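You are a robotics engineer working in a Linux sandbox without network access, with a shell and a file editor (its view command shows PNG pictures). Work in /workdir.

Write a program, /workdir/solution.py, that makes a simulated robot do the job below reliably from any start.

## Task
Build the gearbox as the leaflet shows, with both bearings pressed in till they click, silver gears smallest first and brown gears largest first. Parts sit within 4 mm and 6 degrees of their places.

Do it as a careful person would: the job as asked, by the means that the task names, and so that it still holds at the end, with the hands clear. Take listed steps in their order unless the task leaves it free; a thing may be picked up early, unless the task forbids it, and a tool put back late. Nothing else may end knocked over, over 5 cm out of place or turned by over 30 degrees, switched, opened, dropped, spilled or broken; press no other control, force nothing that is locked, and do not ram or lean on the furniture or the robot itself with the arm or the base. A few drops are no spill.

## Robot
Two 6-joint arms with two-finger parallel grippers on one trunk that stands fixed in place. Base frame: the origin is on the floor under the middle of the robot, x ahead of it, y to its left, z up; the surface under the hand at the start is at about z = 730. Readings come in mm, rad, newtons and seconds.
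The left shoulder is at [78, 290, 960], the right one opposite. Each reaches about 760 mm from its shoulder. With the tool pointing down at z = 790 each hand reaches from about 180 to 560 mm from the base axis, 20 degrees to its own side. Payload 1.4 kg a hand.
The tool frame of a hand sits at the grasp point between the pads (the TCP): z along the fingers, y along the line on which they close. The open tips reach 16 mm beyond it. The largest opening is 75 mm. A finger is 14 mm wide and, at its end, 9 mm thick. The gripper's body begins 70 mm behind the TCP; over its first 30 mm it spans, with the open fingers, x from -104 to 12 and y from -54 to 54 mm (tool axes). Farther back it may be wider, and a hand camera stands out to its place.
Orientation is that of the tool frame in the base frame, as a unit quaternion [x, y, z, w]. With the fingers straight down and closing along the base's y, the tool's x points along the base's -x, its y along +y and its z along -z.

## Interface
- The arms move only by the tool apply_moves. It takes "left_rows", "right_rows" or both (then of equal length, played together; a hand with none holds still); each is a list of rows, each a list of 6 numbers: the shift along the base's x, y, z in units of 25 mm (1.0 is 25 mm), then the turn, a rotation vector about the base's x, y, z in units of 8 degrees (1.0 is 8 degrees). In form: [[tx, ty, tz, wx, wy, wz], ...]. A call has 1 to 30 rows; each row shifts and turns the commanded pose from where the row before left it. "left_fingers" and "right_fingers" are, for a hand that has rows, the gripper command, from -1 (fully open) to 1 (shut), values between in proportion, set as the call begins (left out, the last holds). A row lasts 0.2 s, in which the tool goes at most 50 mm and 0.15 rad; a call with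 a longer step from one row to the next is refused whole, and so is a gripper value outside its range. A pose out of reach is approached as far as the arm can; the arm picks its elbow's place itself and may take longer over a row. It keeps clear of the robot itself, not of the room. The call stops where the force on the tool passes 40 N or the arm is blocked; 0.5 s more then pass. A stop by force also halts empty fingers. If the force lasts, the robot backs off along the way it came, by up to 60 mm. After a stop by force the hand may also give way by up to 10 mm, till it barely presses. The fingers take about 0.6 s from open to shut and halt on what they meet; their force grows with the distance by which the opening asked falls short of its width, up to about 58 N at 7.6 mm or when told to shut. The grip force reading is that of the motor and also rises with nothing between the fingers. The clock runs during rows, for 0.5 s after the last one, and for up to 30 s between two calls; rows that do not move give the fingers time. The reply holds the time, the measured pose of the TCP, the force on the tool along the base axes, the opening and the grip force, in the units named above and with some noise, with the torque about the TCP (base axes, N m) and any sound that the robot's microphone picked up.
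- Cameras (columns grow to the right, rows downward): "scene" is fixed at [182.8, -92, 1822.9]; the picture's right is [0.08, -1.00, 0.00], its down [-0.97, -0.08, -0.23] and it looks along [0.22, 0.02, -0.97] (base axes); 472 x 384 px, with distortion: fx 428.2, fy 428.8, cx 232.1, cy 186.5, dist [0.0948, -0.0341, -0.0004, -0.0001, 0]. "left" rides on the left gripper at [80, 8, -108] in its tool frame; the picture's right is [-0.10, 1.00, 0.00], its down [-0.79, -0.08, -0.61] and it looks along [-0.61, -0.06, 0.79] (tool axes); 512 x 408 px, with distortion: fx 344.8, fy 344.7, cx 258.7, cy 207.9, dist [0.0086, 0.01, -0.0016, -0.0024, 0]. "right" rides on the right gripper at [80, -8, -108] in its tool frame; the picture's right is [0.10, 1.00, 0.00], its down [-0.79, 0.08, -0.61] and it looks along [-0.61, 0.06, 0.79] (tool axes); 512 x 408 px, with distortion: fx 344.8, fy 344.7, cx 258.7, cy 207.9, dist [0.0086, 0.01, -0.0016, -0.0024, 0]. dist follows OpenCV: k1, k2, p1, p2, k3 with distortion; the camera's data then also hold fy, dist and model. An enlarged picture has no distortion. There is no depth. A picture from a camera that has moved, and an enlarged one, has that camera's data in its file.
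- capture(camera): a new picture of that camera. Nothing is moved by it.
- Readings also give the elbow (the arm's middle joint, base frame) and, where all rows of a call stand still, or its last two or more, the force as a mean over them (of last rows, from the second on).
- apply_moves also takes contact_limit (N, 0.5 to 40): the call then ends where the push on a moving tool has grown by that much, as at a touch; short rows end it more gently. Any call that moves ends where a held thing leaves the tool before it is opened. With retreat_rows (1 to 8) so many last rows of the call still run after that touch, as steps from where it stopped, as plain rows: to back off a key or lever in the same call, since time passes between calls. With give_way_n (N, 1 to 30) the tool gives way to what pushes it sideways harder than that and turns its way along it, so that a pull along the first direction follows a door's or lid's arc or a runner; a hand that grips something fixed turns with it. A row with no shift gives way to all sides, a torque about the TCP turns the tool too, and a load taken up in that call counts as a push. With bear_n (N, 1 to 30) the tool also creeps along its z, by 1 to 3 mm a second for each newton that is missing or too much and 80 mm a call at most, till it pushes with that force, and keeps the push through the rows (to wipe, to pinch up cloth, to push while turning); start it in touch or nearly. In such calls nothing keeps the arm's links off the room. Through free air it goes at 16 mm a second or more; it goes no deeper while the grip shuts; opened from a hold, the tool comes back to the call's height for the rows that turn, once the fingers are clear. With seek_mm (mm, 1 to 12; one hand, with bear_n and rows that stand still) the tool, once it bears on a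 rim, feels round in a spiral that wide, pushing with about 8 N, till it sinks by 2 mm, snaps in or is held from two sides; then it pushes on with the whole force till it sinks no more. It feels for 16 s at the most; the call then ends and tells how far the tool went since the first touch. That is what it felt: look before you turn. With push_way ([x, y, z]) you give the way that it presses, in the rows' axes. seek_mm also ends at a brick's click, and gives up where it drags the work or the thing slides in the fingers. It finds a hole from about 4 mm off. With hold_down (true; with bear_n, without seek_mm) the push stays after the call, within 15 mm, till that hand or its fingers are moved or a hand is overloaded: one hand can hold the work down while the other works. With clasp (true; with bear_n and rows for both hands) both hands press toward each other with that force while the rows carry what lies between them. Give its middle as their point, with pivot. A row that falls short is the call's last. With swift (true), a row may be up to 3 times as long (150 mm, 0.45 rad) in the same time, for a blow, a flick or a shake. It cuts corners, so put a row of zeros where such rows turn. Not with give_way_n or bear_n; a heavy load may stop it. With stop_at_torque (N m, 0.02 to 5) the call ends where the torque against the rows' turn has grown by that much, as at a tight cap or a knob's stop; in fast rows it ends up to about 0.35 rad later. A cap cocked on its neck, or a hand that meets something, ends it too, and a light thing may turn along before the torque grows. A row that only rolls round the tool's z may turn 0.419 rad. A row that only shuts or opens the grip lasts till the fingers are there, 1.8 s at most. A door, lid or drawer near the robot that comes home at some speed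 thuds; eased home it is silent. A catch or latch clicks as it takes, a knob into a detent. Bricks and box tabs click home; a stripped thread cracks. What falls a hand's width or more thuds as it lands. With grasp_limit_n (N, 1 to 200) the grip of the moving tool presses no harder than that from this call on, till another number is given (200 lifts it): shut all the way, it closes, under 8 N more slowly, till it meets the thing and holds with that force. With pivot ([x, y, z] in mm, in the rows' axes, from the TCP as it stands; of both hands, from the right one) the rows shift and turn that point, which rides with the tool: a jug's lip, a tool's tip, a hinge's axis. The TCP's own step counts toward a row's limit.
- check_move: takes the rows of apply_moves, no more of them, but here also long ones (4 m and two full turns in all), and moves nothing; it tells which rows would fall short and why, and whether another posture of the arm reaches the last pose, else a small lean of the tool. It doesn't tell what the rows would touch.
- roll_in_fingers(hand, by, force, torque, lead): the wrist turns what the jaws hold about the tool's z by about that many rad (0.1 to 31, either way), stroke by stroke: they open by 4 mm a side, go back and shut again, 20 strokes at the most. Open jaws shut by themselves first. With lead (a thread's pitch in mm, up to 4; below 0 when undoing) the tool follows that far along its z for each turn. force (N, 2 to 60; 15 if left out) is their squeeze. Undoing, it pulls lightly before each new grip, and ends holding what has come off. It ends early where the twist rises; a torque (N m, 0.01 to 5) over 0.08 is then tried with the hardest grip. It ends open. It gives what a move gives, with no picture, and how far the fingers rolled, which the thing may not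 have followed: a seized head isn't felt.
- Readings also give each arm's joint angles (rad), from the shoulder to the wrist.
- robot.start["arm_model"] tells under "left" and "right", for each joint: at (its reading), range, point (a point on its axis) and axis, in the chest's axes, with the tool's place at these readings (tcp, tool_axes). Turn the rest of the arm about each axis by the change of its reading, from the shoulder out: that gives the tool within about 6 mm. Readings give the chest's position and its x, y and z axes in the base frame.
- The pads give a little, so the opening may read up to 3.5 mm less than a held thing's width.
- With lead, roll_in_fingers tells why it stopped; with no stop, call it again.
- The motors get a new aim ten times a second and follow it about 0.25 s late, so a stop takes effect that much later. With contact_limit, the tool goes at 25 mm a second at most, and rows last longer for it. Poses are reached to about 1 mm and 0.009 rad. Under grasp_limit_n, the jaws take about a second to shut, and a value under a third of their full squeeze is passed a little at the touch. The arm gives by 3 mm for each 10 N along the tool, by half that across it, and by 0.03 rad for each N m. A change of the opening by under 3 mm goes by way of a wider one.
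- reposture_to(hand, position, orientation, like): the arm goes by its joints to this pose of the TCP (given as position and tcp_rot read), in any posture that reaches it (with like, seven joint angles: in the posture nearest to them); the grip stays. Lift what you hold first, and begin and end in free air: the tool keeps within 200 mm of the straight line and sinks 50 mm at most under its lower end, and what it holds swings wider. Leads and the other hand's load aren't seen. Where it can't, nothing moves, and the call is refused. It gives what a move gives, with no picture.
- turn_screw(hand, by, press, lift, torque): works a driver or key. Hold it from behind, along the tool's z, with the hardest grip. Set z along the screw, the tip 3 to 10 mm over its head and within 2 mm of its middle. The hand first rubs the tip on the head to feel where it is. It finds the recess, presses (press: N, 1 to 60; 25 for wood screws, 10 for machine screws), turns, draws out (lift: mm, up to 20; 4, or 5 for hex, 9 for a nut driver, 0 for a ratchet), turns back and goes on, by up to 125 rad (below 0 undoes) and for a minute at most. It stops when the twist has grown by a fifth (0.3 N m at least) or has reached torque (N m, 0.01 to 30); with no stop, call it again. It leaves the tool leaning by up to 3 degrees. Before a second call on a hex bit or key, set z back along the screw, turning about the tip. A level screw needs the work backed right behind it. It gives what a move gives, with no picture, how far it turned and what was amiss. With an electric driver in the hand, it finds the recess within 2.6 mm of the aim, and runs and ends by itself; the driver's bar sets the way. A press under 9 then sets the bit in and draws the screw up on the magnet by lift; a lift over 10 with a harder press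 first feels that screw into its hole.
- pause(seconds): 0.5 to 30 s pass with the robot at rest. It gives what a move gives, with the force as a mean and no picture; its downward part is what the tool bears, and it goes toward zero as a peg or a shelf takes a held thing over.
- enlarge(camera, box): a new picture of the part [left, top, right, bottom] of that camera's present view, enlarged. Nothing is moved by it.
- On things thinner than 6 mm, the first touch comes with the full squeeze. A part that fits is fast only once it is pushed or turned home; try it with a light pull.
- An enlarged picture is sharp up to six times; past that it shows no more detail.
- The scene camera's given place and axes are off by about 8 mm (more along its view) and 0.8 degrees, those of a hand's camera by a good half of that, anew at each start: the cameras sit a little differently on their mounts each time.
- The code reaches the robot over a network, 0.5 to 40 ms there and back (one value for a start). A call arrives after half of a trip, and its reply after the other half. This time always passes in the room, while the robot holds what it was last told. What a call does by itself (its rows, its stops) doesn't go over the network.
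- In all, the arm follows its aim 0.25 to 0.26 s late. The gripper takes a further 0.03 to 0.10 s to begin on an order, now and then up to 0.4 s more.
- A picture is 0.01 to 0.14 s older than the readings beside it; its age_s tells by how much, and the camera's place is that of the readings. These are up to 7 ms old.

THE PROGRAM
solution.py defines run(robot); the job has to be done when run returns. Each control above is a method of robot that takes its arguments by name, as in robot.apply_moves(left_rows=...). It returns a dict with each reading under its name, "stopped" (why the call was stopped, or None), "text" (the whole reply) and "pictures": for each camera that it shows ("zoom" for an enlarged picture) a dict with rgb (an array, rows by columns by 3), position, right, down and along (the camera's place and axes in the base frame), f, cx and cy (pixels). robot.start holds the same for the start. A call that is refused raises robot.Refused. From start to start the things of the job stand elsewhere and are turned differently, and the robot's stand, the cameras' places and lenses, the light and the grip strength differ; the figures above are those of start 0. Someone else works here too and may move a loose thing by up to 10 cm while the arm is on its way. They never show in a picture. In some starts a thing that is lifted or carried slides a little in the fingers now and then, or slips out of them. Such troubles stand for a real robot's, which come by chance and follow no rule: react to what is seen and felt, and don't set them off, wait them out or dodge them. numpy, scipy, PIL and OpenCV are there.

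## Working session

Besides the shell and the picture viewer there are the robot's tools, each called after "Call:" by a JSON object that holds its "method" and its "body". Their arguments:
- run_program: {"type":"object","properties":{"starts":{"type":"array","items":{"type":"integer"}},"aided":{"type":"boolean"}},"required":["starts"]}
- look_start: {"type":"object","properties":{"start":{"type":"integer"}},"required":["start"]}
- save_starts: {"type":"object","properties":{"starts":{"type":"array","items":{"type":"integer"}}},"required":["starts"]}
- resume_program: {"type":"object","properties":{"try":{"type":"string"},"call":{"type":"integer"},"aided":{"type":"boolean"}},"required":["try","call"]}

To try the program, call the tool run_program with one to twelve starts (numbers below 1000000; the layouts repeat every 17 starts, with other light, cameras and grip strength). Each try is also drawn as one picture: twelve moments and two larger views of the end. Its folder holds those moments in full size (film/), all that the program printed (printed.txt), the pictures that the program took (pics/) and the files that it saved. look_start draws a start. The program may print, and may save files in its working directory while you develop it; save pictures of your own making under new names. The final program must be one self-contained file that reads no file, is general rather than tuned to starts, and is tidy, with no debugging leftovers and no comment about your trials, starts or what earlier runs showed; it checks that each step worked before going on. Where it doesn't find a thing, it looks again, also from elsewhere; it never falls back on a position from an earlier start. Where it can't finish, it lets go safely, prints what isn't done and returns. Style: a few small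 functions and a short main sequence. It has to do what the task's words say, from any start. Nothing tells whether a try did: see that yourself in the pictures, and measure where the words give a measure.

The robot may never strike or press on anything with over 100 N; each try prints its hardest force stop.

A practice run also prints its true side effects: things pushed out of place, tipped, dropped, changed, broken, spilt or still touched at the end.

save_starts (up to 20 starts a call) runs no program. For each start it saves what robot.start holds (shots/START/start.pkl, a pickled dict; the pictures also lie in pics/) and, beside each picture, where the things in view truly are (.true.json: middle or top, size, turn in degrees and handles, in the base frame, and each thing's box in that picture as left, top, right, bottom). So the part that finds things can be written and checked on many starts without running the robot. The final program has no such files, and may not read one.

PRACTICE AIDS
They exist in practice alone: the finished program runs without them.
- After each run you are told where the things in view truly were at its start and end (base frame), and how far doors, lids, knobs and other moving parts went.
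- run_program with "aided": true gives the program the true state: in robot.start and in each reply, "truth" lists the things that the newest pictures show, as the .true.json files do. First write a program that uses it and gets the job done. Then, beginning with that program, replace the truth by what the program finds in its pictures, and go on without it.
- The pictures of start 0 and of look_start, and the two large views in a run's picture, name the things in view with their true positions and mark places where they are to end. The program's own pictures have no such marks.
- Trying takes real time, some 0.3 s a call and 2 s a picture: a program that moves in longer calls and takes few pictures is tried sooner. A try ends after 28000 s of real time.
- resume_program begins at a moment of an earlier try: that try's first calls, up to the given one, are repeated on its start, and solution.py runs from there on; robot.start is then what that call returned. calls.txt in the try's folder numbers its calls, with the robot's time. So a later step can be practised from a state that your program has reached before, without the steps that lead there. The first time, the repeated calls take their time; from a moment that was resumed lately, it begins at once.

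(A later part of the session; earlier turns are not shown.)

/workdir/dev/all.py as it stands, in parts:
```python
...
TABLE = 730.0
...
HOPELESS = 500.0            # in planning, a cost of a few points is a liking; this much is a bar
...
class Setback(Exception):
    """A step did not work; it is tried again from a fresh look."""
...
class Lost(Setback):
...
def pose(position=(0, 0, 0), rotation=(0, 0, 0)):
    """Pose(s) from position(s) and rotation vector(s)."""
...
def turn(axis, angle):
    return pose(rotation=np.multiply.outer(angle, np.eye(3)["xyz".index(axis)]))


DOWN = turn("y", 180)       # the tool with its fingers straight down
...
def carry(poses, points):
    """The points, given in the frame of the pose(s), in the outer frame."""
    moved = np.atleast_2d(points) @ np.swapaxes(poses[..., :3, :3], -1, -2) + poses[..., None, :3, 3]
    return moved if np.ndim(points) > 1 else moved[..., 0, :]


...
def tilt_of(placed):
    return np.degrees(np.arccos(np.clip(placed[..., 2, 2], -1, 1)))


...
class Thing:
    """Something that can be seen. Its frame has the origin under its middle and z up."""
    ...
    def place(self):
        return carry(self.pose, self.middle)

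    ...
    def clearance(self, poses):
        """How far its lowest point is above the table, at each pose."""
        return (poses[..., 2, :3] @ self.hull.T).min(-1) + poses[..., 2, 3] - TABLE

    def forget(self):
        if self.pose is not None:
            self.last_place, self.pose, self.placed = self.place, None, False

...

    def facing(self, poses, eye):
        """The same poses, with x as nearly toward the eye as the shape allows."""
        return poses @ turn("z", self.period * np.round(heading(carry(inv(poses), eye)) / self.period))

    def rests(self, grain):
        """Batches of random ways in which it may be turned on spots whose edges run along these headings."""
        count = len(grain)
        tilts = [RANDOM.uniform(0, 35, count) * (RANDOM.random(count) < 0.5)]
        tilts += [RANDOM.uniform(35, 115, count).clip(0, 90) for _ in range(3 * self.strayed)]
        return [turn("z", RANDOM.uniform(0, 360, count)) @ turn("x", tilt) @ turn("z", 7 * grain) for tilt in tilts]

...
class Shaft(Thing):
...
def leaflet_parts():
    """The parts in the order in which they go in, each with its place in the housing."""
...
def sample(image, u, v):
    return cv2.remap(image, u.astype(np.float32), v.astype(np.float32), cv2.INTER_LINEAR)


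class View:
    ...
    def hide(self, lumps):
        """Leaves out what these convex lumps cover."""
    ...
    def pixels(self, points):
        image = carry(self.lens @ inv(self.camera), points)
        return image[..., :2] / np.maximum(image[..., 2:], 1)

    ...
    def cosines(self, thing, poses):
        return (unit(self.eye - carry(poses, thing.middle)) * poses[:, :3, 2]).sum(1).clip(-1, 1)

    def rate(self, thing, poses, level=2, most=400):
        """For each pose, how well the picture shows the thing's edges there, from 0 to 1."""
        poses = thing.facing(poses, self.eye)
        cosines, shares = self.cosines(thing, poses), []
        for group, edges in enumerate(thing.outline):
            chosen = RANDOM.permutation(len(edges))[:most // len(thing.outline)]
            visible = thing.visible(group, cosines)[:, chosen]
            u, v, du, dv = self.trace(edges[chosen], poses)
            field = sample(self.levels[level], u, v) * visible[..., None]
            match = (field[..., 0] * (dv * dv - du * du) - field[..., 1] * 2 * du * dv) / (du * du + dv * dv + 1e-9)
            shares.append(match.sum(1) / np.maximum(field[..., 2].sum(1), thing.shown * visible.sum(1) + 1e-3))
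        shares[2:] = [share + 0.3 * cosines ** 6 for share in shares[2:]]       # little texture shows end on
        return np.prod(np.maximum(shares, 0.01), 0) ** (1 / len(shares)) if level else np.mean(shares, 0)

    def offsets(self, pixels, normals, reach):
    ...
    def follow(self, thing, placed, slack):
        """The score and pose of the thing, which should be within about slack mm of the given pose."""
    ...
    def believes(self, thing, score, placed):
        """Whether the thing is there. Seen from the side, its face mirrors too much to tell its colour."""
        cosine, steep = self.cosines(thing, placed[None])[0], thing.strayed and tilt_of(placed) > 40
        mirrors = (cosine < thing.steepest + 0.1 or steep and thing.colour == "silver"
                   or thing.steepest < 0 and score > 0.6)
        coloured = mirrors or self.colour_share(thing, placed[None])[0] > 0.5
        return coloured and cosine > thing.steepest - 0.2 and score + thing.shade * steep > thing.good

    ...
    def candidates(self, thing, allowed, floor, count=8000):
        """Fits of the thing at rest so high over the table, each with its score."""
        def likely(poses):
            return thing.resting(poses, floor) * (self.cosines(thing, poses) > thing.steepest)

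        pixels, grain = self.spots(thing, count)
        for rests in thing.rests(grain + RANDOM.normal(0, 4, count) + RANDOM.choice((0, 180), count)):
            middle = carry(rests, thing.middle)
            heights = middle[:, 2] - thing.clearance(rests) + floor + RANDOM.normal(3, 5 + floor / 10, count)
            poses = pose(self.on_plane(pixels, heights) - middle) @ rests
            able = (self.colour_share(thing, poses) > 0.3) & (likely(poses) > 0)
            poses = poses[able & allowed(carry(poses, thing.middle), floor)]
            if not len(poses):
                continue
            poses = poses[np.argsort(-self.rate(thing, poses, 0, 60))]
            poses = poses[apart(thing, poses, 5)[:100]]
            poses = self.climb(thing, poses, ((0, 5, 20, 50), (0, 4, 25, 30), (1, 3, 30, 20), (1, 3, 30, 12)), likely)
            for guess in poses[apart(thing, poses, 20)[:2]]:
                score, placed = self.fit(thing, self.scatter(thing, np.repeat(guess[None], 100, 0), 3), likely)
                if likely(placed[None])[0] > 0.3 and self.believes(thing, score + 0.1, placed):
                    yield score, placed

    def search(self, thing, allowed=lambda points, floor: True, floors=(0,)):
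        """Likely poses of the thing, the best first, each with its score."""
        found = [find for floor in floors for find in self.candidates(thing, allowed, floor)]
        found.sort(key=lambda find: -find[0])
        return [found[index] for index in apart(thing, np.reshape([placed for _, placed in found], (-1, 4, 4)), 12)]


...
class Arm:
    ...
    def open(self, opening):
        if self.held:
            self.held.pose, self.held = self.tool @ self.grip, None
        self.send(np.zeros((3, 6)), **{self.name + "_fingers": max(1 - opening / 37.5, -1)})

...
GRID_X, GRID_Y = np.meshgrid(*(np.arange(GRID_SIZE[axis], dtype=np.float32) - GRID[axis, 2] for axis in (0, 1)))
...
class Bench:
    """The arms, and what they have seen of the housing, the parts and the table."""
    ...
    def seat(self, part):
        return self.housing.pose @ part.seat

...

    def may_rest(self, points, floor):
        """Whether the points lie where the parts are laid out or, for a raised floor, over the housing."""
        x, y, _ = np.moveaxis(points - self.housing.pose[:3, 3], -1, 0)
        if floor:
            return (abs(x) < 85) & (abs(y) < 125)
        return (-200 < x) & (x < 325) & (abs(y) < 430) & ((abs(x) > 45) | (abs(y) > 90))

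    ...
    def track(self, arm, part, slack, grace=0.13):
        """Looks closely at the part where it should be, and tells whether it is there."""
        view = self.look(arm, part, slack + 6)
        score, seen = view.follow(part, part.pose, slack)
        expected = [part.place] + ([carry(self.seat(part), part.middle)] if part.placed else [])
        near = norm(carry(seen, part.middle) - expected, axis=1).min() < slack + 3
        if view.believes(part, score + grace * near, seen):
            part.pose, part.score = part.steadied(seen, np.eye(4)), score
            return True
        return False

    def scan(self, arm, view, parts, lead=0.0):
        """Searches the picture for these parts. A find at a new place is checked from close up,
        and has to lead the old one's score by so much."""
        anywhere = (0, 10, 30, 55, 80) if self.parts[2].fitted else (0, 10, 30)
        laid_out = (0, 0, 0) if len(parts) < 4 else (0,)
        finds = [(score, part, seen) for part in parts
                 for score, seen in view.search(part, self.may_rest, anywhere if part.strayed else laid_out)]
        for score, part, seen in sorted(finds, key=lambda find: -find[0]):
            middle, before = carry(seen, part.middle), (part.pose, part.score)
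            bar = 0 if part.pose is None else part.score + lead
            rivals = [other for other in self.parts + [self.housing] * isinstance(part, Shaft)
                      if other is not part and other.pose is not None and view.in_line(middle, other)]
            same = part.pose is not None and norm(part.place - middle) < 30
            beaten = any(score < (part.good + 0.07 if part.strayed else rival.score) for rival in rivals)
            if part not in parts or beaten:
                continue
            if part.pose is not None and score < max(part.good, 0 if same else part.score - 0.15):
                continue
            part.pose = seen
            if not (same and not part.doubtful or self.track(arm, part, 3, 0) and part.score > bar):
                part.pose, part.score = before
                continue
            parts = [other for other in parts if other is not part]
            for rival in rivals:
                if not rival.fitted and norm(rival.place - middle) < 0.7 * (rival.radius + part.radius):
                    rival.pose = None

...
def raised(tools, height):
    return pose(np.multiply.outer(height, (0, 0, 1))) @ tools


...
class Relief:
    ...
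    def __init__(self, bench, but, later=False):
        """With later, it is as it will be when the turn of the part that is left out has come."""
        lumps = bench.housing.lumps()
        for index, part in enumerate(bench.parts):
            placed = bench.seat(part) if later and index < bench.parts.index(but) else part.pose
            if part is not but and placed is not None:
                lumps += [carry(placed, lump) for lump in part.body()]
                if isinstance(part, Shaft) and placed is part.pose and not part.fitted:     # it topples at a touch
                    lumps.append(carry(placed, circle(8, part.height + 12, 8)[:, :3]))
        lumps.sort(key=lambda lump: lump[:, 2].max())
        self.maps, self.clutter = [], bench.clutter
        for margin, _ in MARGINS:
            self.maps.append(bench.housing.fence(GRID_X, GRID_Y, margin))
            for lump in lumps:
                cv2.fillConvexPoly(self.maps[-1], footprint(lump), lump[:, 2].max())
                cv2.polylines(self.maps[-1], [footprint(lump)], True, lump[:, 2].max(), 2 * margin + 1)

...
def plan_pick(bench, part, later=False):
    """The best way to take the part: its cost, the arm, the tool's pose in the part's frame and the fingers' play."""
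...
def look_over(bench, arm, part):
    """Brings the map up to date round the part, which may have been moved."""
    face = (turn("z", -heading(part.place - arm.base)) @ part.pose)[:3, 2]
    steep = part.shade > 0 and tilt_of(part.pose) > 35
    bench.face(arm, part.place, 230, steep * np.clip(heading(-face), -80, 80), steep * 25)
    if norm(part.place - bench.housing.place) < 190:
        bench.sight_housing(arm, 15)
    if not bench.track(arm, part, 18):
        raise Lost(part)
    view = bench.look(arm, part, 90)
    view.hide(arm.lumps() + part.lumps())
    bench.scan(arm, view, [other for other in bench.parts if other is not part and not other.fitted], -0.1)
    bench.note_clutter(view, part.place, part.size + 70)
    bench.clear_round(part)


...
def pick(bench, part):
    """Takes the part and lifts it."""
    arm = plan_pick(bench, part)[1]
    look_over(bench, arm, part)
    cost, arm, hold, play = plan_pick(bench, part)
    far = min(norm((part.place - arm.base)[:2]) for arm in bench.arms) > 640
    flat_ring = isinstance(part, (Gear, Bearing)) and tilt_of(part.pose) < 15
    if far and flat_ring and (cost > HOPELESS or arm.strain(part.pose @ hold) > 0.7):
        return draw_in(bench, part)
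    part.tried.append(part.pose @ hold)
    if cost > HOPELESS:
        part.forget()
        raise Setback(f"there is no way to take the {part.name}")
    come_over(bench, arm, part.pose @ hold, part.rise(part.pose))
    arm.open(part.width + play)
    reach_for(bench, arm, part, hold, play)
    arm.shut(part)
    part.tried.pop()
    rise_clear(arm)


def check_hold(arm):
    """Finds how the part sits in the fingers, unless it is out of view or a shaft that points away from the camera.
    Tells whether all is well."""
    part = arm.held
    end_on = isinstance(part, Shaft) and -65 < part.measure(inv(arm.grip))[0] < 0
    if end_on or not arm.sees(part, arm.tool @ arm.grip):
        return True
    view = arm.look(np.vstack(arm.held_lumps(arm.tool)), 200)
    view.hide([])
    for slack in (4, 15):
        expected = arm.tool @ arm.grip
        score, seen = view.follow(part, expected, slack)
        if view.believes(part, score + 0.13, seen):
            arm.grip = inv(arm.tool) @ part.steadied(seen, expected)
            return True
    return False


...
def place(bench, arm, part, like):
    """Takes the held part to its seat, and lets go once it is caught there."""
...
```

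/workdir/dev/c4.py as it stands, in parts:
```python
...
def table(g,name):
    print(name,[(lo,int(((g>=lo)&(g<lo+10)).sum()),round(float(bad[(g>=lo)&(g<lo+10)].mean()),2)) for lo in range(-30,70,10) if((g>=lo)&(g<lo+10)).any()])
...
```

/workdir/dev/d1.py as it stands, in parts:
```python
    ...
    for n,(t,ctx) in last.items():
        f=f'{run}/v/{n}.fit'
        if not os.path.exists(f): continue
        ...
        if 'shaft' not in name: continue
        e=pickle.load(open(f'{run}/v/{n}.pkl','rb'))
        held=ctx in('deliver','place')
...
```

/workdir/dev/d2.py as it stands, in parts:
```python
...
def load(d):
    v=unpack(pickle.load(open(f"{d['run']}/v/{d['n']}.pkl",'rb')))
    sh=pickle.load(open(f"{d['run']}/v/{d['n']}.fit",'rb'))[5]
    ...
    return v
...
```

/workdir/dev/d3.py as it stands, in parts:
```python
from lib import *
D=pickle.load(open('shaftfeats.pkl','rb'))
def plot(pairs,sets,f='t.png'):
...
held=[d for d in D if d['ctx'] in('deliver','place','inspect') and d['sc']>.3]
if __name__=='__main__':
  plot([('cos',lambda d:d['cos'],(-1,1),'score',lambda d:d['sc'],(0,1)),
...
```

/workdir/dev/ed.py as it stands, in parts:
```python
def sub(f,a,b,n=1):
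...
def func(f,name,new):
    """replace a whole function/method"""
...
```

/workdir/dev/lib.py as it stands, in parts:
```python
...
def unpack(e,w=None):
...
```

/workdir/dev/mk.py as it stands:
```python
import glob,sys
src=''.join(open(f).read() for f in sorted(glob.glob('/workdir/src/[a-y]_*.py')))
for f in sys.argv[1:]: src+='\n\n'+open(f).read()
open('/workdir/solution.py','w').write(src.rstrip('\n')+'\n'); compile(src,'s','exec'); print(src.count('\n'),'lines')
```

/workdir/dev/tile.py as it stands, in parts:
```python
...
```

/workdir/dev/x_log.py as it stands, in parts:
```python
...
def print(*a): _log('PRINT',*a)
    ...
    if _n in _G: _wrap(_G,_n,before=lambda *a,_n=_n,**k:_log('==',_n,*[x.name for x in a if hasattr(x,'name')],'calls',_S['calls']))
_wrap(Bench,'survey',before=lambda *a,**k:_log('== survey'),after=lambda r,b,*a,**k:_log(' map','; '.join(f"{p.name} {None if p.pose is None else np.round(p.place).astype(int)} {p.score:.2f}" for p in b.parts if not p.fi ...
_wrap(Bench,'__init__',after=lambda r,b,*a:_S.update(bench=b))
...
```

View /workdir/dev/t.png

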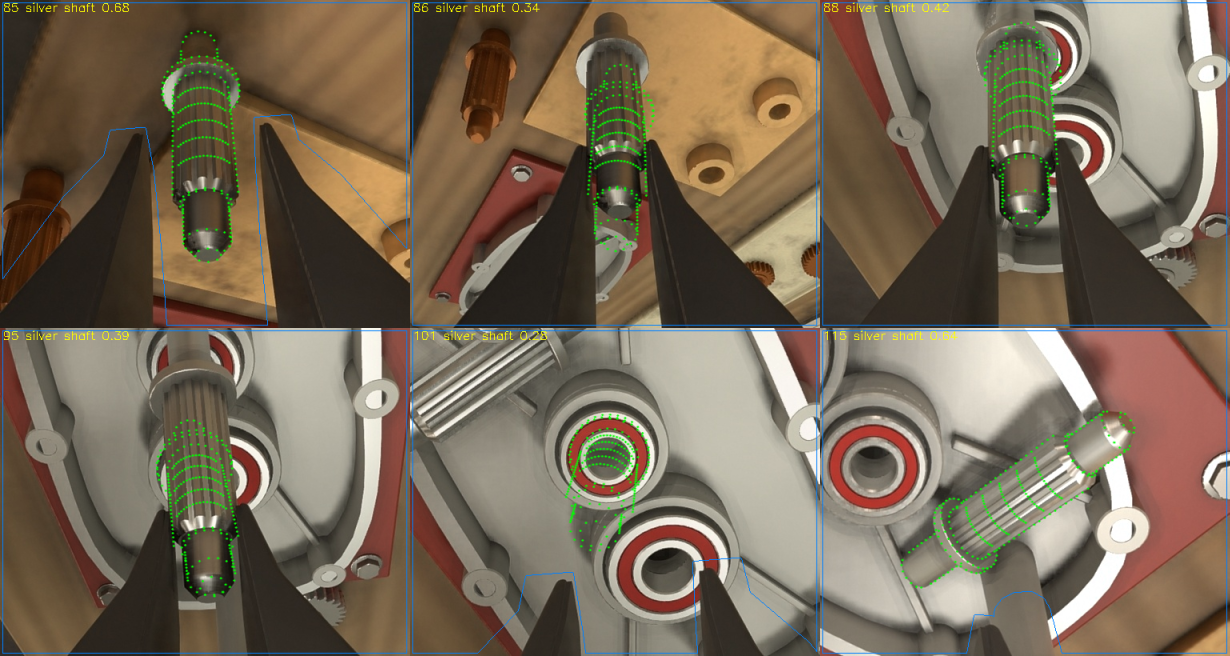

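```bash
cd /workdir/dev; cat > d5.py <<'E'
from lib import *
import os,re
H=[]
for run in sorted(glob.glob('/workdir/runs/03[1-9]_*')+glob.glob('/workdir/runs/04*_*')):
    if not os.path.exists(run+'/log.txt'): continue
    L=open(run+'/log.txt').read().split('\n')
    for i,l in enumerate(L):
        m=re.match(r' *([\d.]+)  hold (.*?) \[(.*)\] slant (\S+) side (\S+)',l)
        s=re.search(r'see#(\d+) (.*?) (\d\.\d\d) c.*? d \[(.*)\]',L[i-1])
        if m and s and s[2]==m[2]: H.append(dict(run=run,n=int(s[1]),name=m[2],sc=float(s[3]),d=np.array(s[4].split(),float),at=np.array(m[3].split(),float),slant=float(m[4]),twice='see#'+s[1] in L[i-2]))
pickle.dump(H,open('holds.pkl','wb'))
for k in('bearing','shaft','gear','bridge'):
    S=[h for h in H if k in h['name']]; sc=np.array([h['sc'] for h in S]); print(k,len(S),np.quantile(sc,[.01,.05,.2,.5,.9]))
    thr=np.quantile(sc,.5)-.17
    for h in S:
        if h['sc']<thr or norm(h['d'])>7: print('  ',h['run'][-12:],h['n'],h['name'],h['sc'],h['d'],h['at'],h['slant'],h['twice'])
E
python3 d5.py
```

```text
bearing 335 [0.36 0.58 0.71 0.76 0.85]
   /033_start18 55 small bearing 0.56 [0.  0.5 0.8] [-1.3 -0.2 18.8] 9.9 False
   /038_start61 53 small bearing 0.53 [ 0.2 -0.1  0.1] [ 0.5  0.2 18.1] 24.9 False
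   /038_start61 59 small bearing 0.3 [-0.2  4.   9.4] [ 0.5  0.2 18.1] 24.9 True
   /038_start61 66 small bearing 0.33 [ -4.  -19.3  -3.2] [ 0.5  0.2 18.1] 24.9 True
   /039_start56 74 large bearing 0.34 [ 0.1  0.3 -0.2] [ 3.2  0.3 16.6] 35.1 True
   /039_start60 106 large bearing 0.54 [ 0.  -0.2  0.1] [ 4.9  0.  13.9] 30.0 False
   /039_start69 52 small bearing 0.58 [0.1 0.1 0.2] [-0.4  0.4 17.5] 9.8 False
   /040_start56 98 large bearing 0.48 [-0.1  0.  -0.2] [ 3.7  0.2 15.1] 35.4 True
   /040_start61 61 small bearing 0.32 [  6.3 -16.7  -3.7] [ 0.8 -0.1 17.6] 24.7 True
   /040_start61 69 small bearing 0.58 [0.5 1.5 1. ] [ 1.9  0.2 16. ] 24.7 False
   /041_start78 52 small bearing 0.39 [ 0.4 -4.8 -3.3] [ 1.8  0.1 16.8] 25.1 True
   /041_start78 59 small bearing 0.54 [-0.5 -1.9 -1.5] [ 0.4 -0.4 19. ] 25.1 False
   /041_start78 65 small bearing 0.58 [0.9 4.  2.6] [ 2.6  0.3 15.1] 25.1 False
   042_start105 69 large bearing 0.57 [-0.1 -0.2  0.2] [ 1.4 -0.1 15.3] 19.7 False
   042_start111 76 large bearing 0.42 [-0.  -0.1  0.1] [ 3.4  0.1 14.4] 30.2 True
   042_start122 76 large bearing 0.58 [0. 0. 0.] [ 2.3 -0.2 15.3] 20.2 False
   042_start125 130 large bearing 0.41 [-0.  -0.3  0.1] [ 4.1  0.1 13.8] 29.7 True
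   042_start128 68 large bearing 0.56 [ 0.  -0.3  0.2] [ 2.8  0.3 16. ] 25.4 False
shaft 353 [0.41 0.49 0.55 0.6  0.69]
   /033_start18 120 silver shaft 0.42 [-0.1  0.3  0.1] [-2.3 -0.2 11.3] 40.1 False
   /033_start32 117 brown shaft 0.66 [ -4.5   0.  -27.5] [15.1 -0.4 36.8] 21.1 True
   /038_start57 126 brown shaft 0.73 [ -1.7   2.7 -18.2] [ 9.8 -0.1 27.6] 20.1 True
   /040_start45 168 brown shaft 0.34 [-0.   0.1 -0. ] [-0.7 -0.1 11.1] 41.0 False
   042_start110 176 silver shaft 0.18 [-13.8   8.4   1.9] [-3.3 -0.  10.9] 20.6 True
   042_start111 97 silver shaft 0.63 [ -1.5   1.3 -27.1] [10.1 -0.4 34.5] 16.7 True
   042_start128 86 silver shaft 0.34 [  7.4 -10.5 -12.8] [-7.5 -0.3 27.4] 9.4 False
   042_start128 88 silver shaft 0.42 [ 1.1  5.6 -8. ] [-0.9  0.6 34.4] 11.0 False
   042_start128 95 silver shaft 0.39 [-2.5 -5.2  1.9] [-5.4 -1.  33.4] 3.2 False
gear 668 [0.49 0.51 0.54 0.58 0.65]
bridge 109 [0.54 0.56 0.59 0.62 0.66]
```

```bash
cd /workdir/dev; cat > d6.py <<'E'
from d3 import *
def old(d):
    g=np.maximum([d['g'][0],d['g'][1],d['g'][2]+.3*d['cos']**6],.01); return np.prod(g)**(1/3)
for a,b,k in((.25,.22,1),(.25,.22,1.5),(.3,.2,1),(.3,.2,1.5),(.3,.15,2),(.3,.25,1)):
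    fn=lambda d:old(d)*min(1,max(d['g'][0],.01)/(a+b*d['cos']**2))**k
    print(a,b,k,end=' ')
    for S,n in((true,'true'),(held,'held'),(false,'false')):
        s=np.array([fn(d) for d in S]); print(n,len(s),[int((s>t).sum()) for t in(.3,.43,.5,.63)],'drop %.3f'%np.mean([old(d)-fn(d) for d in S]),end=' | ')
    print()
E
python3 d6.py
cat > d7.py <<'E'
# where did parts get to, relative to the housing
import glob,re,numpy as np
for run in sorted(glob.glob('/workdir/runs/03[1-9]_*')+glob.glob('/workdir/runs/04*_*')):
    try: t=open(run+'/log.txt').read()
    except: continue
    m=re.search(r'housing \[(.*?)\]\s*$',t)
    if not m: continue
    h=np.array(m[1].split(),float); seen=set()
    for m in re.finditer(r'plan (.*?) cost (\S+) .* at \[(.*?)\]',t):
        p=np.array(m[3].split(),float)-h
        if (abs(p[1])>388 or p[0]>295 or p[0]<-150) and m[1] not in seen: seen.add(m[1]); print(run[-12:],m[1],m[2],p.round())
E
python3 d7.py
```

```text
0.25 0.22 1 true 1409 [1406, 1399, 1390, 1095] drop 0.001 | held 488 [481, 477, 446, 94] drop 0.004 | false 265 [74, 52, 44, 33] drop 0.135 | 
0.25 0.22 1.5 true 1409 [1403, 1399, 1390, 1095] drop 0.001 | held 488 [480, 474, 446, 94] drop 0.005 | false 265 [64, 51, 44, 33] drop 0.173 | 
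0.3 0.2 1 true 1409 [1405, 1398, 1386, 1094] drop 0.002 | held 488 [480, 471, 442, 94] drop 0.006 | false 265 [69, 47, 42, 33] drop 0.147 | 
0.3 0.2 1.5 true 1409 [1400, 1397, 1386, 1094] drop 0.002 | held 488 [480, 468, 442, 94] drop 0.007 | false 265 [61, 46, 41, 33] drop 0.187 | 
0.3 0.15 2 true 1409 [1400, 1398, 1387, 1095] drop 0.002 | held 488 [480, 473, 444, 94] drop 0.006 | false 265 [61, 50, 43, 33] drop 0.197 | 
0.3 0.25 1 true 1409 [1401, 1394, 1386, 1093] drop 0.002 | held 488 [480, 464, 437, 94] drop 0.008 | false 265 [65, 45, 42, 33] drop 0.159 | 
/031_start25 medium silver gear 23.3 [ 299. -210.    6.]
/031_start32 large bearing 26.2 [304. 108.   8.]
/033_start25 medium silver gear 30.3 [ 298. -205.    6.]
/033_start28 medium brown gear 21.7 [  8. 390.  -1.]
/033_start28 small brown gear 573.2 [ 305. -270.    8.]
/036_start11 small brown gear 586.5 [ 298. -261.    7.]
/038_start59 medium silver gear 31.0 [ 300. -208.    6.]
/041_start79 medium brown gear 15.8 [  5. 389.  -1.]
/041_start93 brown shaft 4.0 [ 44. 388.  36.]
/041_start93 medium silver gear 30.0 [ 295. -207.    9.]
042_start110 silver shaft 519.4 [ 70. 433. -16.]
042_start113 medium brown gear 22.7 [  9. 389.   0.]
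042_start117 large bearing 44.0 [307. 119.  12.]
```

```bash
cd /workdir/dev; cat > t2.py <<'E'
import sys; sys.path.insert(0,'/workdir/dev')
from ed import *
sub('c','''        shares[2:] = [share + 0.3 * cosines ** 6 for share in shares[2:]]       # little texture shows end on
        return np.prod(np.maximum(shares, 0.01), 0) ** (1 / len(shares)) if level else np.mean(shares, 0)
''','''        shares[2:] = [share + 0.3 * cosines ** 6 for share in shares[2:]]       # little texture shows end on
        return thing.overall(np.maximum(shares, 0.01), cosines) if level else np.mean(shares, 0)
''')
sub('b','''    def facing(self, poses, eye):
''','''    def overall(self, shares, cosines):
        """One score from the shares of its groups of edges that a picture shows."""
        return np.prod(shares, 0) ** (1 / len(shares))

    def facing(self, poses, eye):
''')
sub('b','''    def rests(self, grain):
        spreads = (6, 30, 30)''','''    def overall(self, shares, cosines):
        """Any streaks fit its flanks and ribs, so its rings have to show too, the more so end on."""
        return super().overall(shares, cosines) * np.minimum(shares[0] / (0.25 + 0.22 * cosines ** 2), 1) ** 1.5

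    def rests(self, grain):
        spreads = (6, 30, 30)''')
E
python3 t2.py
cat > d8.py <<'E'
from lib import *
import os,re
from multiprocessing import Pool
D=pickle.load(open('shaftfeats.pkl','rb')); new=Shaft.overall
cases=[]
for run in sorted(glob.glob('/workdir/runs/04[12]_*')):
    t=open(run+'/log.txt').read(); head=t[t.index('== survey'):t.index(' map ')]
    ns=[int(n) for n in re.findall(r'see#(\d+)',head)]
    for name in('silver shaft','brown shaft'):
        f=[d for d in D if d['run']==run and d['name']==name and d['ctx']=='pick' and d['support']>0]
        m=re.search(r' map .*?'+name+r' \[(.*?)\]',t)
        if not f or not m: continue
        f=min(f,key=lambda d:d['n'])
        if norm(np.array(m[1].split(),float)-f['mid'])>15: continue
        for n in range(min(ns)-1,max(ns)+1):
            if not os.path.exists(f'{run}/v/{n}.fit'): cases.append((run,n,name,f['T']))
def one(c):
    run,n,name,T=c; e=pickle.load(open(f'{run}/v/{n}.pkl','rb'))
    loc=carry(inv(e['camera'])@T,np.array([(0,0,0),(0,0,39),(0,0,78.)])); px=loc[:,:2]/loc[:,2:]*e['f']+(e['cx'],e['cy'])
    if not((px>8).all() and (px<(504,400)).all()): return None
    v=unpack(e)
    if sample(v.shown,px[None,:,0],px[None,:,1]).min()<1: return None
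    th={p.name:p for p in leaflet_parts()}[name]; out=[]
    for fn in(Thing.overall,new):
        Shaft.overall=fn; F=v.search(th,floors=(0,))
        hit=[s for s,P in F if norm(v.pixels(carry(P,th.middle))-px[1])<14 and P[:3,2]@T[:3,2]>.9]
        out.append((max(hit,default=0),max([s for s,P in F if s not in hit],default=0)))
    return (run[-12:],n,name,round(tilt_of(T)),round(v.cosines(th,T[None])[0],2)),out
if __name__=='__main__':
    with Pool(2) as p: R=[r for r in p.map(one,cases,chunksize=4) if r]
    pickle.dump(R,open('d8.pkl','wb'))
    A=np.array([r[1] for r in R]); print(len(R))
    for k in(0,1): print('recall',(A[:,k,0]>0).mean(),'>good',(A[:,k,0]>.43).mean(),'false>.33',(A[:,k,1]>0).mean(),'false>.43',(A[:,k,1]>.43).mean(),'false first',(A[:,k,1]>A[:,k,0]).mean())
    for r in R:
        if (r[1][0][0]>0)!=(r[1][1][0]>0): print(r[0],np.array(r[1]).ravel())
E
time python3 d8.py
```

```text
54
recall 0.9074074074074074 >good 0.9074074074074074 false>.33 0.3888888888888889 false>.43 0.05555555555555555 false first 0.05555555555555555
recall 0.9074074074074074 >good 0.9074074074074074 false>.33 0.07407407407407407 false>.43 0.018518518518518517 false first 0.037037037037037035
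real	0m45.979s
user	1m27.944s
sys	0m2.163s
```

```bash
cd /workdir/dev; cat > d9.py <<'E'
from lib import *
from multiprocessing import Pool
new=Shaft.overall
def one(c):
    run,n=c; e=pickle.load(open(f'/workdir/runs/{run}/v/{n}.pkl','rb')); v=unpack(e)
    th=leaflet_parts()[2]; th.last_place=np.zeros(3); s=f'{run} {n}'
    for fn in(Thing.overall,new):
        Shaft.overall=fn; F=v.search(th,floors=(0,10,30))
        s+='\n    '+' | '.join('%.2f %s t%.0f'%(sc,carry(T,th.middle).round(),tilt_of(T)) for sc,T in F[:3])+' n=%d'%len(F)
    return s
def hold(n):
    run='/workdir/runs/042_start128'; v=unpack(pickle.load(open(f'{run}/v/{n}.pkl','rb'))); v.hide([]); th=leaflet_parts()[2]
    T0=pickle.load(open(f'{run}/v/86.fit','rb'))[2]; e0=pickle.load(open(f'{run}/v/86.pkl','rb')); e=pickle.load(open(f'{run}/v/{n}.pkl','rb'))
    T0=e['tool']@inv(e0['tool'])@T0
    for sl in(4,15,15,25,25):
        sc,T=v.follow(th,T0,sl); print(n,sl,'%.2f'%sc,carry(T,th.middle)-carry(T0,th.middle),'%.0f'%tilt_of(inv(T0)@T))
if __name__=='__main__':
    for n in(86,88,95): hold(n)
    with Pool(2) as p:
        for s in p.map(one,[('042_start110',n) for n in(98,135,143,145,147,154,163,165)]+[('042_start128',n) for n in(114,125,127,136,146,153,174,188)]): print(s)
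E
time python3 d9.py
```

```text
86 4 0.27 [-0.69  0.75 -9.97] 8
86 15 0.65 [ -0.9    1.5  -15.55] 1
86 15 0.65 [ -0.9    1.5  -15.55] 1
86 25 0.65 [ -0.91   1.51 -15.53] 1
86 25 0.65 [ -0.92   1.54 -15.49] 1
88 4 0.17 [ 2.77  5.69 -7.88] 6
88 15 0.60 [ -0.06   3.28 -15.3 ] 1
88 15 0.60 [ -0.06   3.3  -15.34] 1
88 25 0.60 [ -0.05   3.31 -15.35] 1
88 25 0.60 [ -0.05   3.32 -15.33] 1
95 4 0.13 [-1.46  5.2  -2.36] 11
95 15 0.30 [ -1.51   7.66 -17.35] 4
95 15 0.30 [ -4.45  -3.17 -38.37] 4
95 25 0.25 [ -2.2    6.45 -18.91] 5
95 25 0.15 [ -3.25   7.25 -15.03] 6
042_start110 98
    0.58 [452. 357. 786.] t134 | 0.55 [456. 368. 768.] t48 | 0.54 [458. 357. 762.] t21 n=9
    0.51 [449. 357. 789.] t43 | 0.38 [481. 389. 731.] t71 | 0.36 [544. 359. 799.] t17 n=4
042_start110 135
    0.60 [331. 272. 781.] t28 | 0.57 [350. 272. 726.] t94 | 0.55 [345. 273. 737.] t95 n=7
    0.63 [350. 272. 726.] t94 | 0.44 [333. 256. 786.] t97 | 0.43 [338. 274. 765.] t94 n=4
042_start110 143
    0.59 [420. 357. 798.] t57 | 0.58 [380. 249. 729.] t101 | 0.57 [371. 252. 740.] t44 n=11
    0.54 [374. 251. 738.] t101 | 0.50 [366. 251. 754.] t102 | 0.41 [365. 252. 764.] t105 n=3
042_start110 145
    0.58 [365. 240. 752.] t100 | 0.58 [380. 249. 738.] t96 | 0.57 [364. 240. 753.] t101 n=8
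    0.61 [453. 363. 762.] t82 | 0.59 [465. 372. 751.] t88 | 0.58 [365. 240. 752.] t100 n=8
042_start110 147
    0.56 [368. 266. 754.] t59 | 0.56 [354. 283. 777.] t57 | 0.55 [369. 263. 752.] t57 n=11
    0.46 [376. 251. 735.] t58 | 0.41 [376. 255. 734.] t97 | 0.37 [371. 261. 738.] t88 n=4
042_start110 154
    0.59 [369. 250. 752.] t33 | 0.54 [353. 256. 789.] t38 | 0.52 [365. 253. 761.] t40 n=8
    0.53 [373. 251. 748.] t99 | 0.35 [370. 252. 749.] t88 n=2
042_start110 163
    0.60 [362. 278. 776.] t53 | 0.59 [369. 262. 753.] t52 | 0.55 [366. 269. 762.] t52 n=8
    0.48 [378. 252. 733.] t97 | 0.35 [368. 264. 755.] t55 n=2
042_start110 165
    0.61 [366. 251. 756.] t40 | 0.57 [356. 253. 782.] t38 | 0.56 [362. 253. 765.] t39 n=8
    0.51 [372. 249. 746.] t98 | 0.34 [356. 248. 759.] t98 n=2
042_start128 114
    0.56 [359.   1. 756.] t74 | 0.55 [361.   3. 751.] t76 | 0.49 [359. -24. 810.] t139 n=11
    0.55 [359.   1. 756.] t74 | 0.45 [367.   9. 736.] t101 | 0.41 [359.  -3. 757.] t74 n=5
042_start128 125
    0.52 [359. -20. 795.] t35 | 0.52 [355.   9. 759.] t67 | 0.45 [308. -75. 758.] t15 n=13
    0.53 [355.   9. 759.] t67 | 0.53 [359. -20. 795.] t35 | 0.45 [368. -31. 775.] t31 n=5
042_start128 127
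    0.57 [373. -76. 767.] t58 | 0.51 [339. -78. 794.] t118 | 0.50 [338. -63. 793.] t55 n=13
    0.53 [338. -69. 790.] t53 | 0.48 [334. -62. 795.] t54 | 0.47 [350. -22. 784.] t123 n=4
042_start128 136
    0.60 [367. -41. 761.] t118 | 0.55 [361. -33. 767.] t118 | 0.52 [ 447. -154.  763.] t75 n=9
    0.54 [368. -48. 757.] t118 | 0.48 [381. -63. 747.] t115 | 0.48 [354. -28. 772.] t116 n=4
042_start128 146
    0.54 [369. -23. 780.] t29 | 0.52 [369. -25. 776.] t31 | 0.41 [382. -28. 789.] t50 n=9
    0.51 [370. -25. 776.] t33 | 0.49 [363.  -9. 804.] t144 | 0.46 [367. -19. 792.] t141 n=6
042_start128 153
    0.53 [360.  13. 746.] t92 | 0.52 [356.   9. 757.] t72 | 0.44 [346. -62. 823.] t174 n=8
    0.54 [360.  13. 746.] t92 | 0.46 [359.  11. 751.] t87 | 0.38 [361. -54. 810.] t29 n=4
042_start128 174
    0.50 [356. -43. 796.] t146 | 0.47 [358. -29. 802.] t43 | 0.47 [357.   6. 758.] t69 n=11
    0.51 [356. -44. 795.] t148 | 0.43 [361.   8. 752.] t91 | 0.42 [352. -50. 806.] t151 n=6
042_start128 188
    0.52 [355.   7. 759.] t68 | 0.46 [339.  24. 817.] t38 | 0.44 [306. -11. 756.] t43 n=9
    0.52 [355.   7. 759.] t68 n=1
real	1m32.399s
user	2m56.413s
sys	0m2.306s
```

```bash
cd /workdir/dev; cat > t3.py <<'E'
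import sys; sys.path.insert(0,'/workdir/dev')
from ed import *
sub('e','''        if view.believes(part, score + grace * near, seen):
''','''        if view.believes(part, score + grace * near, seen) and part.clearance(seen) > -24:
''')
sub('e','''            same = part.pose is not None and norm(part.place - middle) < 30
''','''            same = part.pose is not None and norm(part.place - middle) < 30 and tilt_of(inv(part.pose) @ seen) < 25
''')
func('e','may_rest','''
    def may_rest(self, part, points, floor):
        """Whether the points lie where the parts are laid out or may have rolled to or,
        for a raised floor, over the housing."""
        x, y, _ = np.moveaxis(points - self.housing.pose[:3, 3], -1, 0)
        if floor:
            return (abs(x) < 85) & (abs(y) < 125)
        return (-200 < x) & (x < 325) & (abs(y) < 430 + 70 * part.strayed) & ((abs(x) > 45) | (abs(y) > 90))
''')
sub('c','''allowed(carry(poses, thing.middle), floor)]''','''allowed(thing, carry(poses, thing.middle), floor)]''')
sub('c','''allowed=lambda points, floor: True''','''allowed=lambda *_: True''')
func('b','fence','''
    def fence(self, x, y, margin, farthest=0):
        """The height of the other things on the table. They stand outside the parts' area, the tall ones far off.
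        That area reaches to the side at least as far as given."""
        x, y = x - self.place[0], abs(y - self.place[1])
        beside, corner = np.maximum(x - 315, y - max(farthest, 410)), np.minimum(x - 170, y - 405)
        return TABLE + np.maximum(2.5 * (beside + margin), 20 * (corner + margin)).clip(0)
''')
sub('f','''        self.maps, self.clutter = [], bench.clutter
''','''        self.maps, self.clutter = [], bench.clutter
        farthest = abs(but.place - bench.housing.place)[1] + 40 if but.strayed else 0
''')
sub('f','''bench.housing.fence(GRID_X, GRID_Y, margin))''','''bench.housing.fence(GRID_X, GRID_Y, margin, farthest))''')
sub('g','''    if cost > HOPELESS:
        part.forget()
        raise Setback(f"there is no way to take the {part.name}")
''','''    if cost > HOPELESS or len(part.tried) % 5 == 0:
        part.forget()
        raise Setback(f"the {part.name} can't be taken as it seems to lie")
''')
sub('g','for slack in (4, 15):','for slack in (4, 15, 25):')
E
python3 t3.py; grep -n "Relief(" ../src/*.py; cat c6.py | head -40
```

```text
../src/f_plan.py:110:    relief, plans = Relief(bench, part, later), []
../src/f_plan.py:129:    relief, holds, costs, tools = Relief(bench, part, True), part.holds(), [], []
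../src/f_plan.py:142:    relief = Relief(bench, part)
../src/f_plan.py:158:    cost += Relief(bench, part, True).cost(carry(again[best], hand)).clip(0, 30)
../src/g_skills.py:90:    costs = effort(arm, Relief(bench, part), aim(-5) @ grips, 70, 20) + tilt_of(grips @ DOWN) / 3
../src/g_skills.py:213:        cost, seats = seat_effort(bench, arm, Relief(bench, part), part, inv(arm.grip)[None])
../src/g_skills.py:224:    cost = effort(arm, Relief(bench, part), raised(tools, 1), opening, 10) + (tilt_of(tools @ DOWN) / 10) ** 2
from lib import *
class R: 
    def __init__(s,l): s.start=pickle.load(open(f'/workdir/shots/{l}/start.pkl','rb'))
HX={}
for L in (map(int,sys.argv[1:]) if len(sys.argv)>1 else range(17)):
    b=Bench(R(L)); b.clutter[:]=0; T=truth(L)
    ref=T.get('black spring cap') or None
    if ref: h=np.array(ref['centre'][:2])+(-65,-465)
    else:
        c=[t for t in T.values() if 'drain' in t['name']]; h=np.array(c[0]['centre'][:2])+(-65,502) if c else None
    if L==6: h=np.array([375.,-5])
    if h is None: print(L,'no housing',list(T)); continue
    b.housing.pose=pose((*h,730))
    for p in b.parts:
        if p.name not in T: continue
        t=T[p.name]; Rr=turn('z',t['yaw']+(90 if p.name=='bridge' else 0))@turn('y',t['tilt'] if p.name!='bridge' else 0)
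        if 0<t['tilt']<45 and abs(t['centre'][0]-h[0])<95 and abs(t['centre'][1]-h[1])<115: Rr=turn('y',t['tilt']*np.sign(t['centre'][0]-h[0]))
        p.pose=pose(t['centre'])@Rr@pose(-p.middle)
    S=[p for p in b.parts[3:] if shut_in(b,p)]
    for p in S: r=plan_pick(b,p); print('shut in',p.name,round(r[0]),r[1].name,r[3],np.round(p.measure(r[2])),'st%.2f'%r[1].strain(p.pose@r[2]),end='; '); p.pose=None
    out=[]; t0=time.time()
    for p in b.parts:
        if p.pose is not None:
            p.pose=raised(p.pose,max(-p.clearance(p.pose),0))
            c,arm,hold,play=plan_pick(b,p); on=seat_effort(b,arm,Relief(b,p),p,hold[None])[0][0]; sl=np.degrees(np.arctan2(-hold[2,0],-hold[2,2]))
            if c>14 or on>14: out.append(f"{p.name}{p.place.round().astype(int).tolist()} t{tilt_of(p.pose):.0f} {c:.0f}/{on:.0f} {arm.name[0]} s{sl:.0f} o{p.measure(hold)[1]:.0f} p{play} k{np.degrees(hold[2,1]):.0f} st{arm.strain(p.pose@hold):.2f}")
        p.pose=b.seat(p); p.fitted=True
    print(L,h,'; '.join(out))
```

```bash
cd /workdir/dev; cat > t4.py <<'E'
import sys; sys.path.insert(0,'/workdir/dev')
from ed import *
sub('g','''if other is not part and not other.fitted], -0.1)
''','''if other is not part and not other.fitted], -0.1)
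    if part.pose is None:
        raise Lost(part)
''')
E
python3 t4.py; cat > d10.py <<'E'
from lib import *
class R: 
    def __init__(s,l): s.start=pickle.load(open(f'/workdir/shots/{l}/start.pkl','rb'))
b=Bench(R(8)); b.clutter[:]=0; b.housing.pose=pose((425,-55,730))
for p in b.parts[:2]: p.pose=b.seat(p); p.fitted=True
for idx in(3,5):
  p=b.parts[idx]
  for xy in((484,368),(400,400),(560,400),(330,430),(450,-480),(350,-520)):
    out=[]
    for yaw in ((70,160,250,340) if idx==3 else (0,)):
        p.pose=pose((*xy,745))@turn('z',yaw)@turn('y',90 if idx==3 else 0)@pose(-p.middle); p.pose=raised(p.pose,-p.clearance(p.pose))
        r=[]
        for st in(None,np.zeros(3)):
            p.last_place=st; c,arm,hold,play=plan_pick(b,p); r.append('%.0f'%c)
        out.append('/'.join(r)+' pitch %.0f'%tilt_of(p.pose@hold@DOWN))
    print(p.name,xy,out)
  p.pose=None
E
python3 d10.py
```

```text
brown shaft (484, 368) ['536/40 pitch 31', '537/28 pitch 41', '522/13 pitch 40', '557/39 pitch 22']
brown shaft (400, 400) ['532/40 pitch 31', '527/28 pitch 41', '522/13 pitch 40', '545/18 pitch 27']
brown shaft (560, 400) ['536/65 pitch 31', '524/28 pitch 41', '522/31 pitch 40', '558/558 pitch 10']
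brown shaft (330, 430) ['525/40 pitch 31', '530/38 pitch 10', '522/13 pitch 39', '529/18 pitch 25']
brown shaft (450, -480) ['521/14 pitch 40', '532/12 pitch 39', '523/39 pitch 20', '557/38 pitch 22']
brown shaft (350, -520) ['520/13 pitch 39', '533/12 pitch 40', '523/39 pitch 20', '545/38 pitch 22']
small silver gear (484, 368) ['520/4 pitch 10']
small silver gear (400, 400) ['523/3 pitch 0']
small silver gear (560, 400) ['519/16 pitch 40']
small silver gear (330, 430) ['521/3 pitch 0']
small silver gear (450, -480) ['521/2 pitch 0']
small silver gear (350, -520) ['521/2 pitch 0']
```

```bash
cd /workdir/dev; sed -i 's/430 + 70 \* part.strayed/430 + 50 * part.strayed/' ../src/e_bench.py; python3 mk.py x_log.py
```

```text
1777 lines
```

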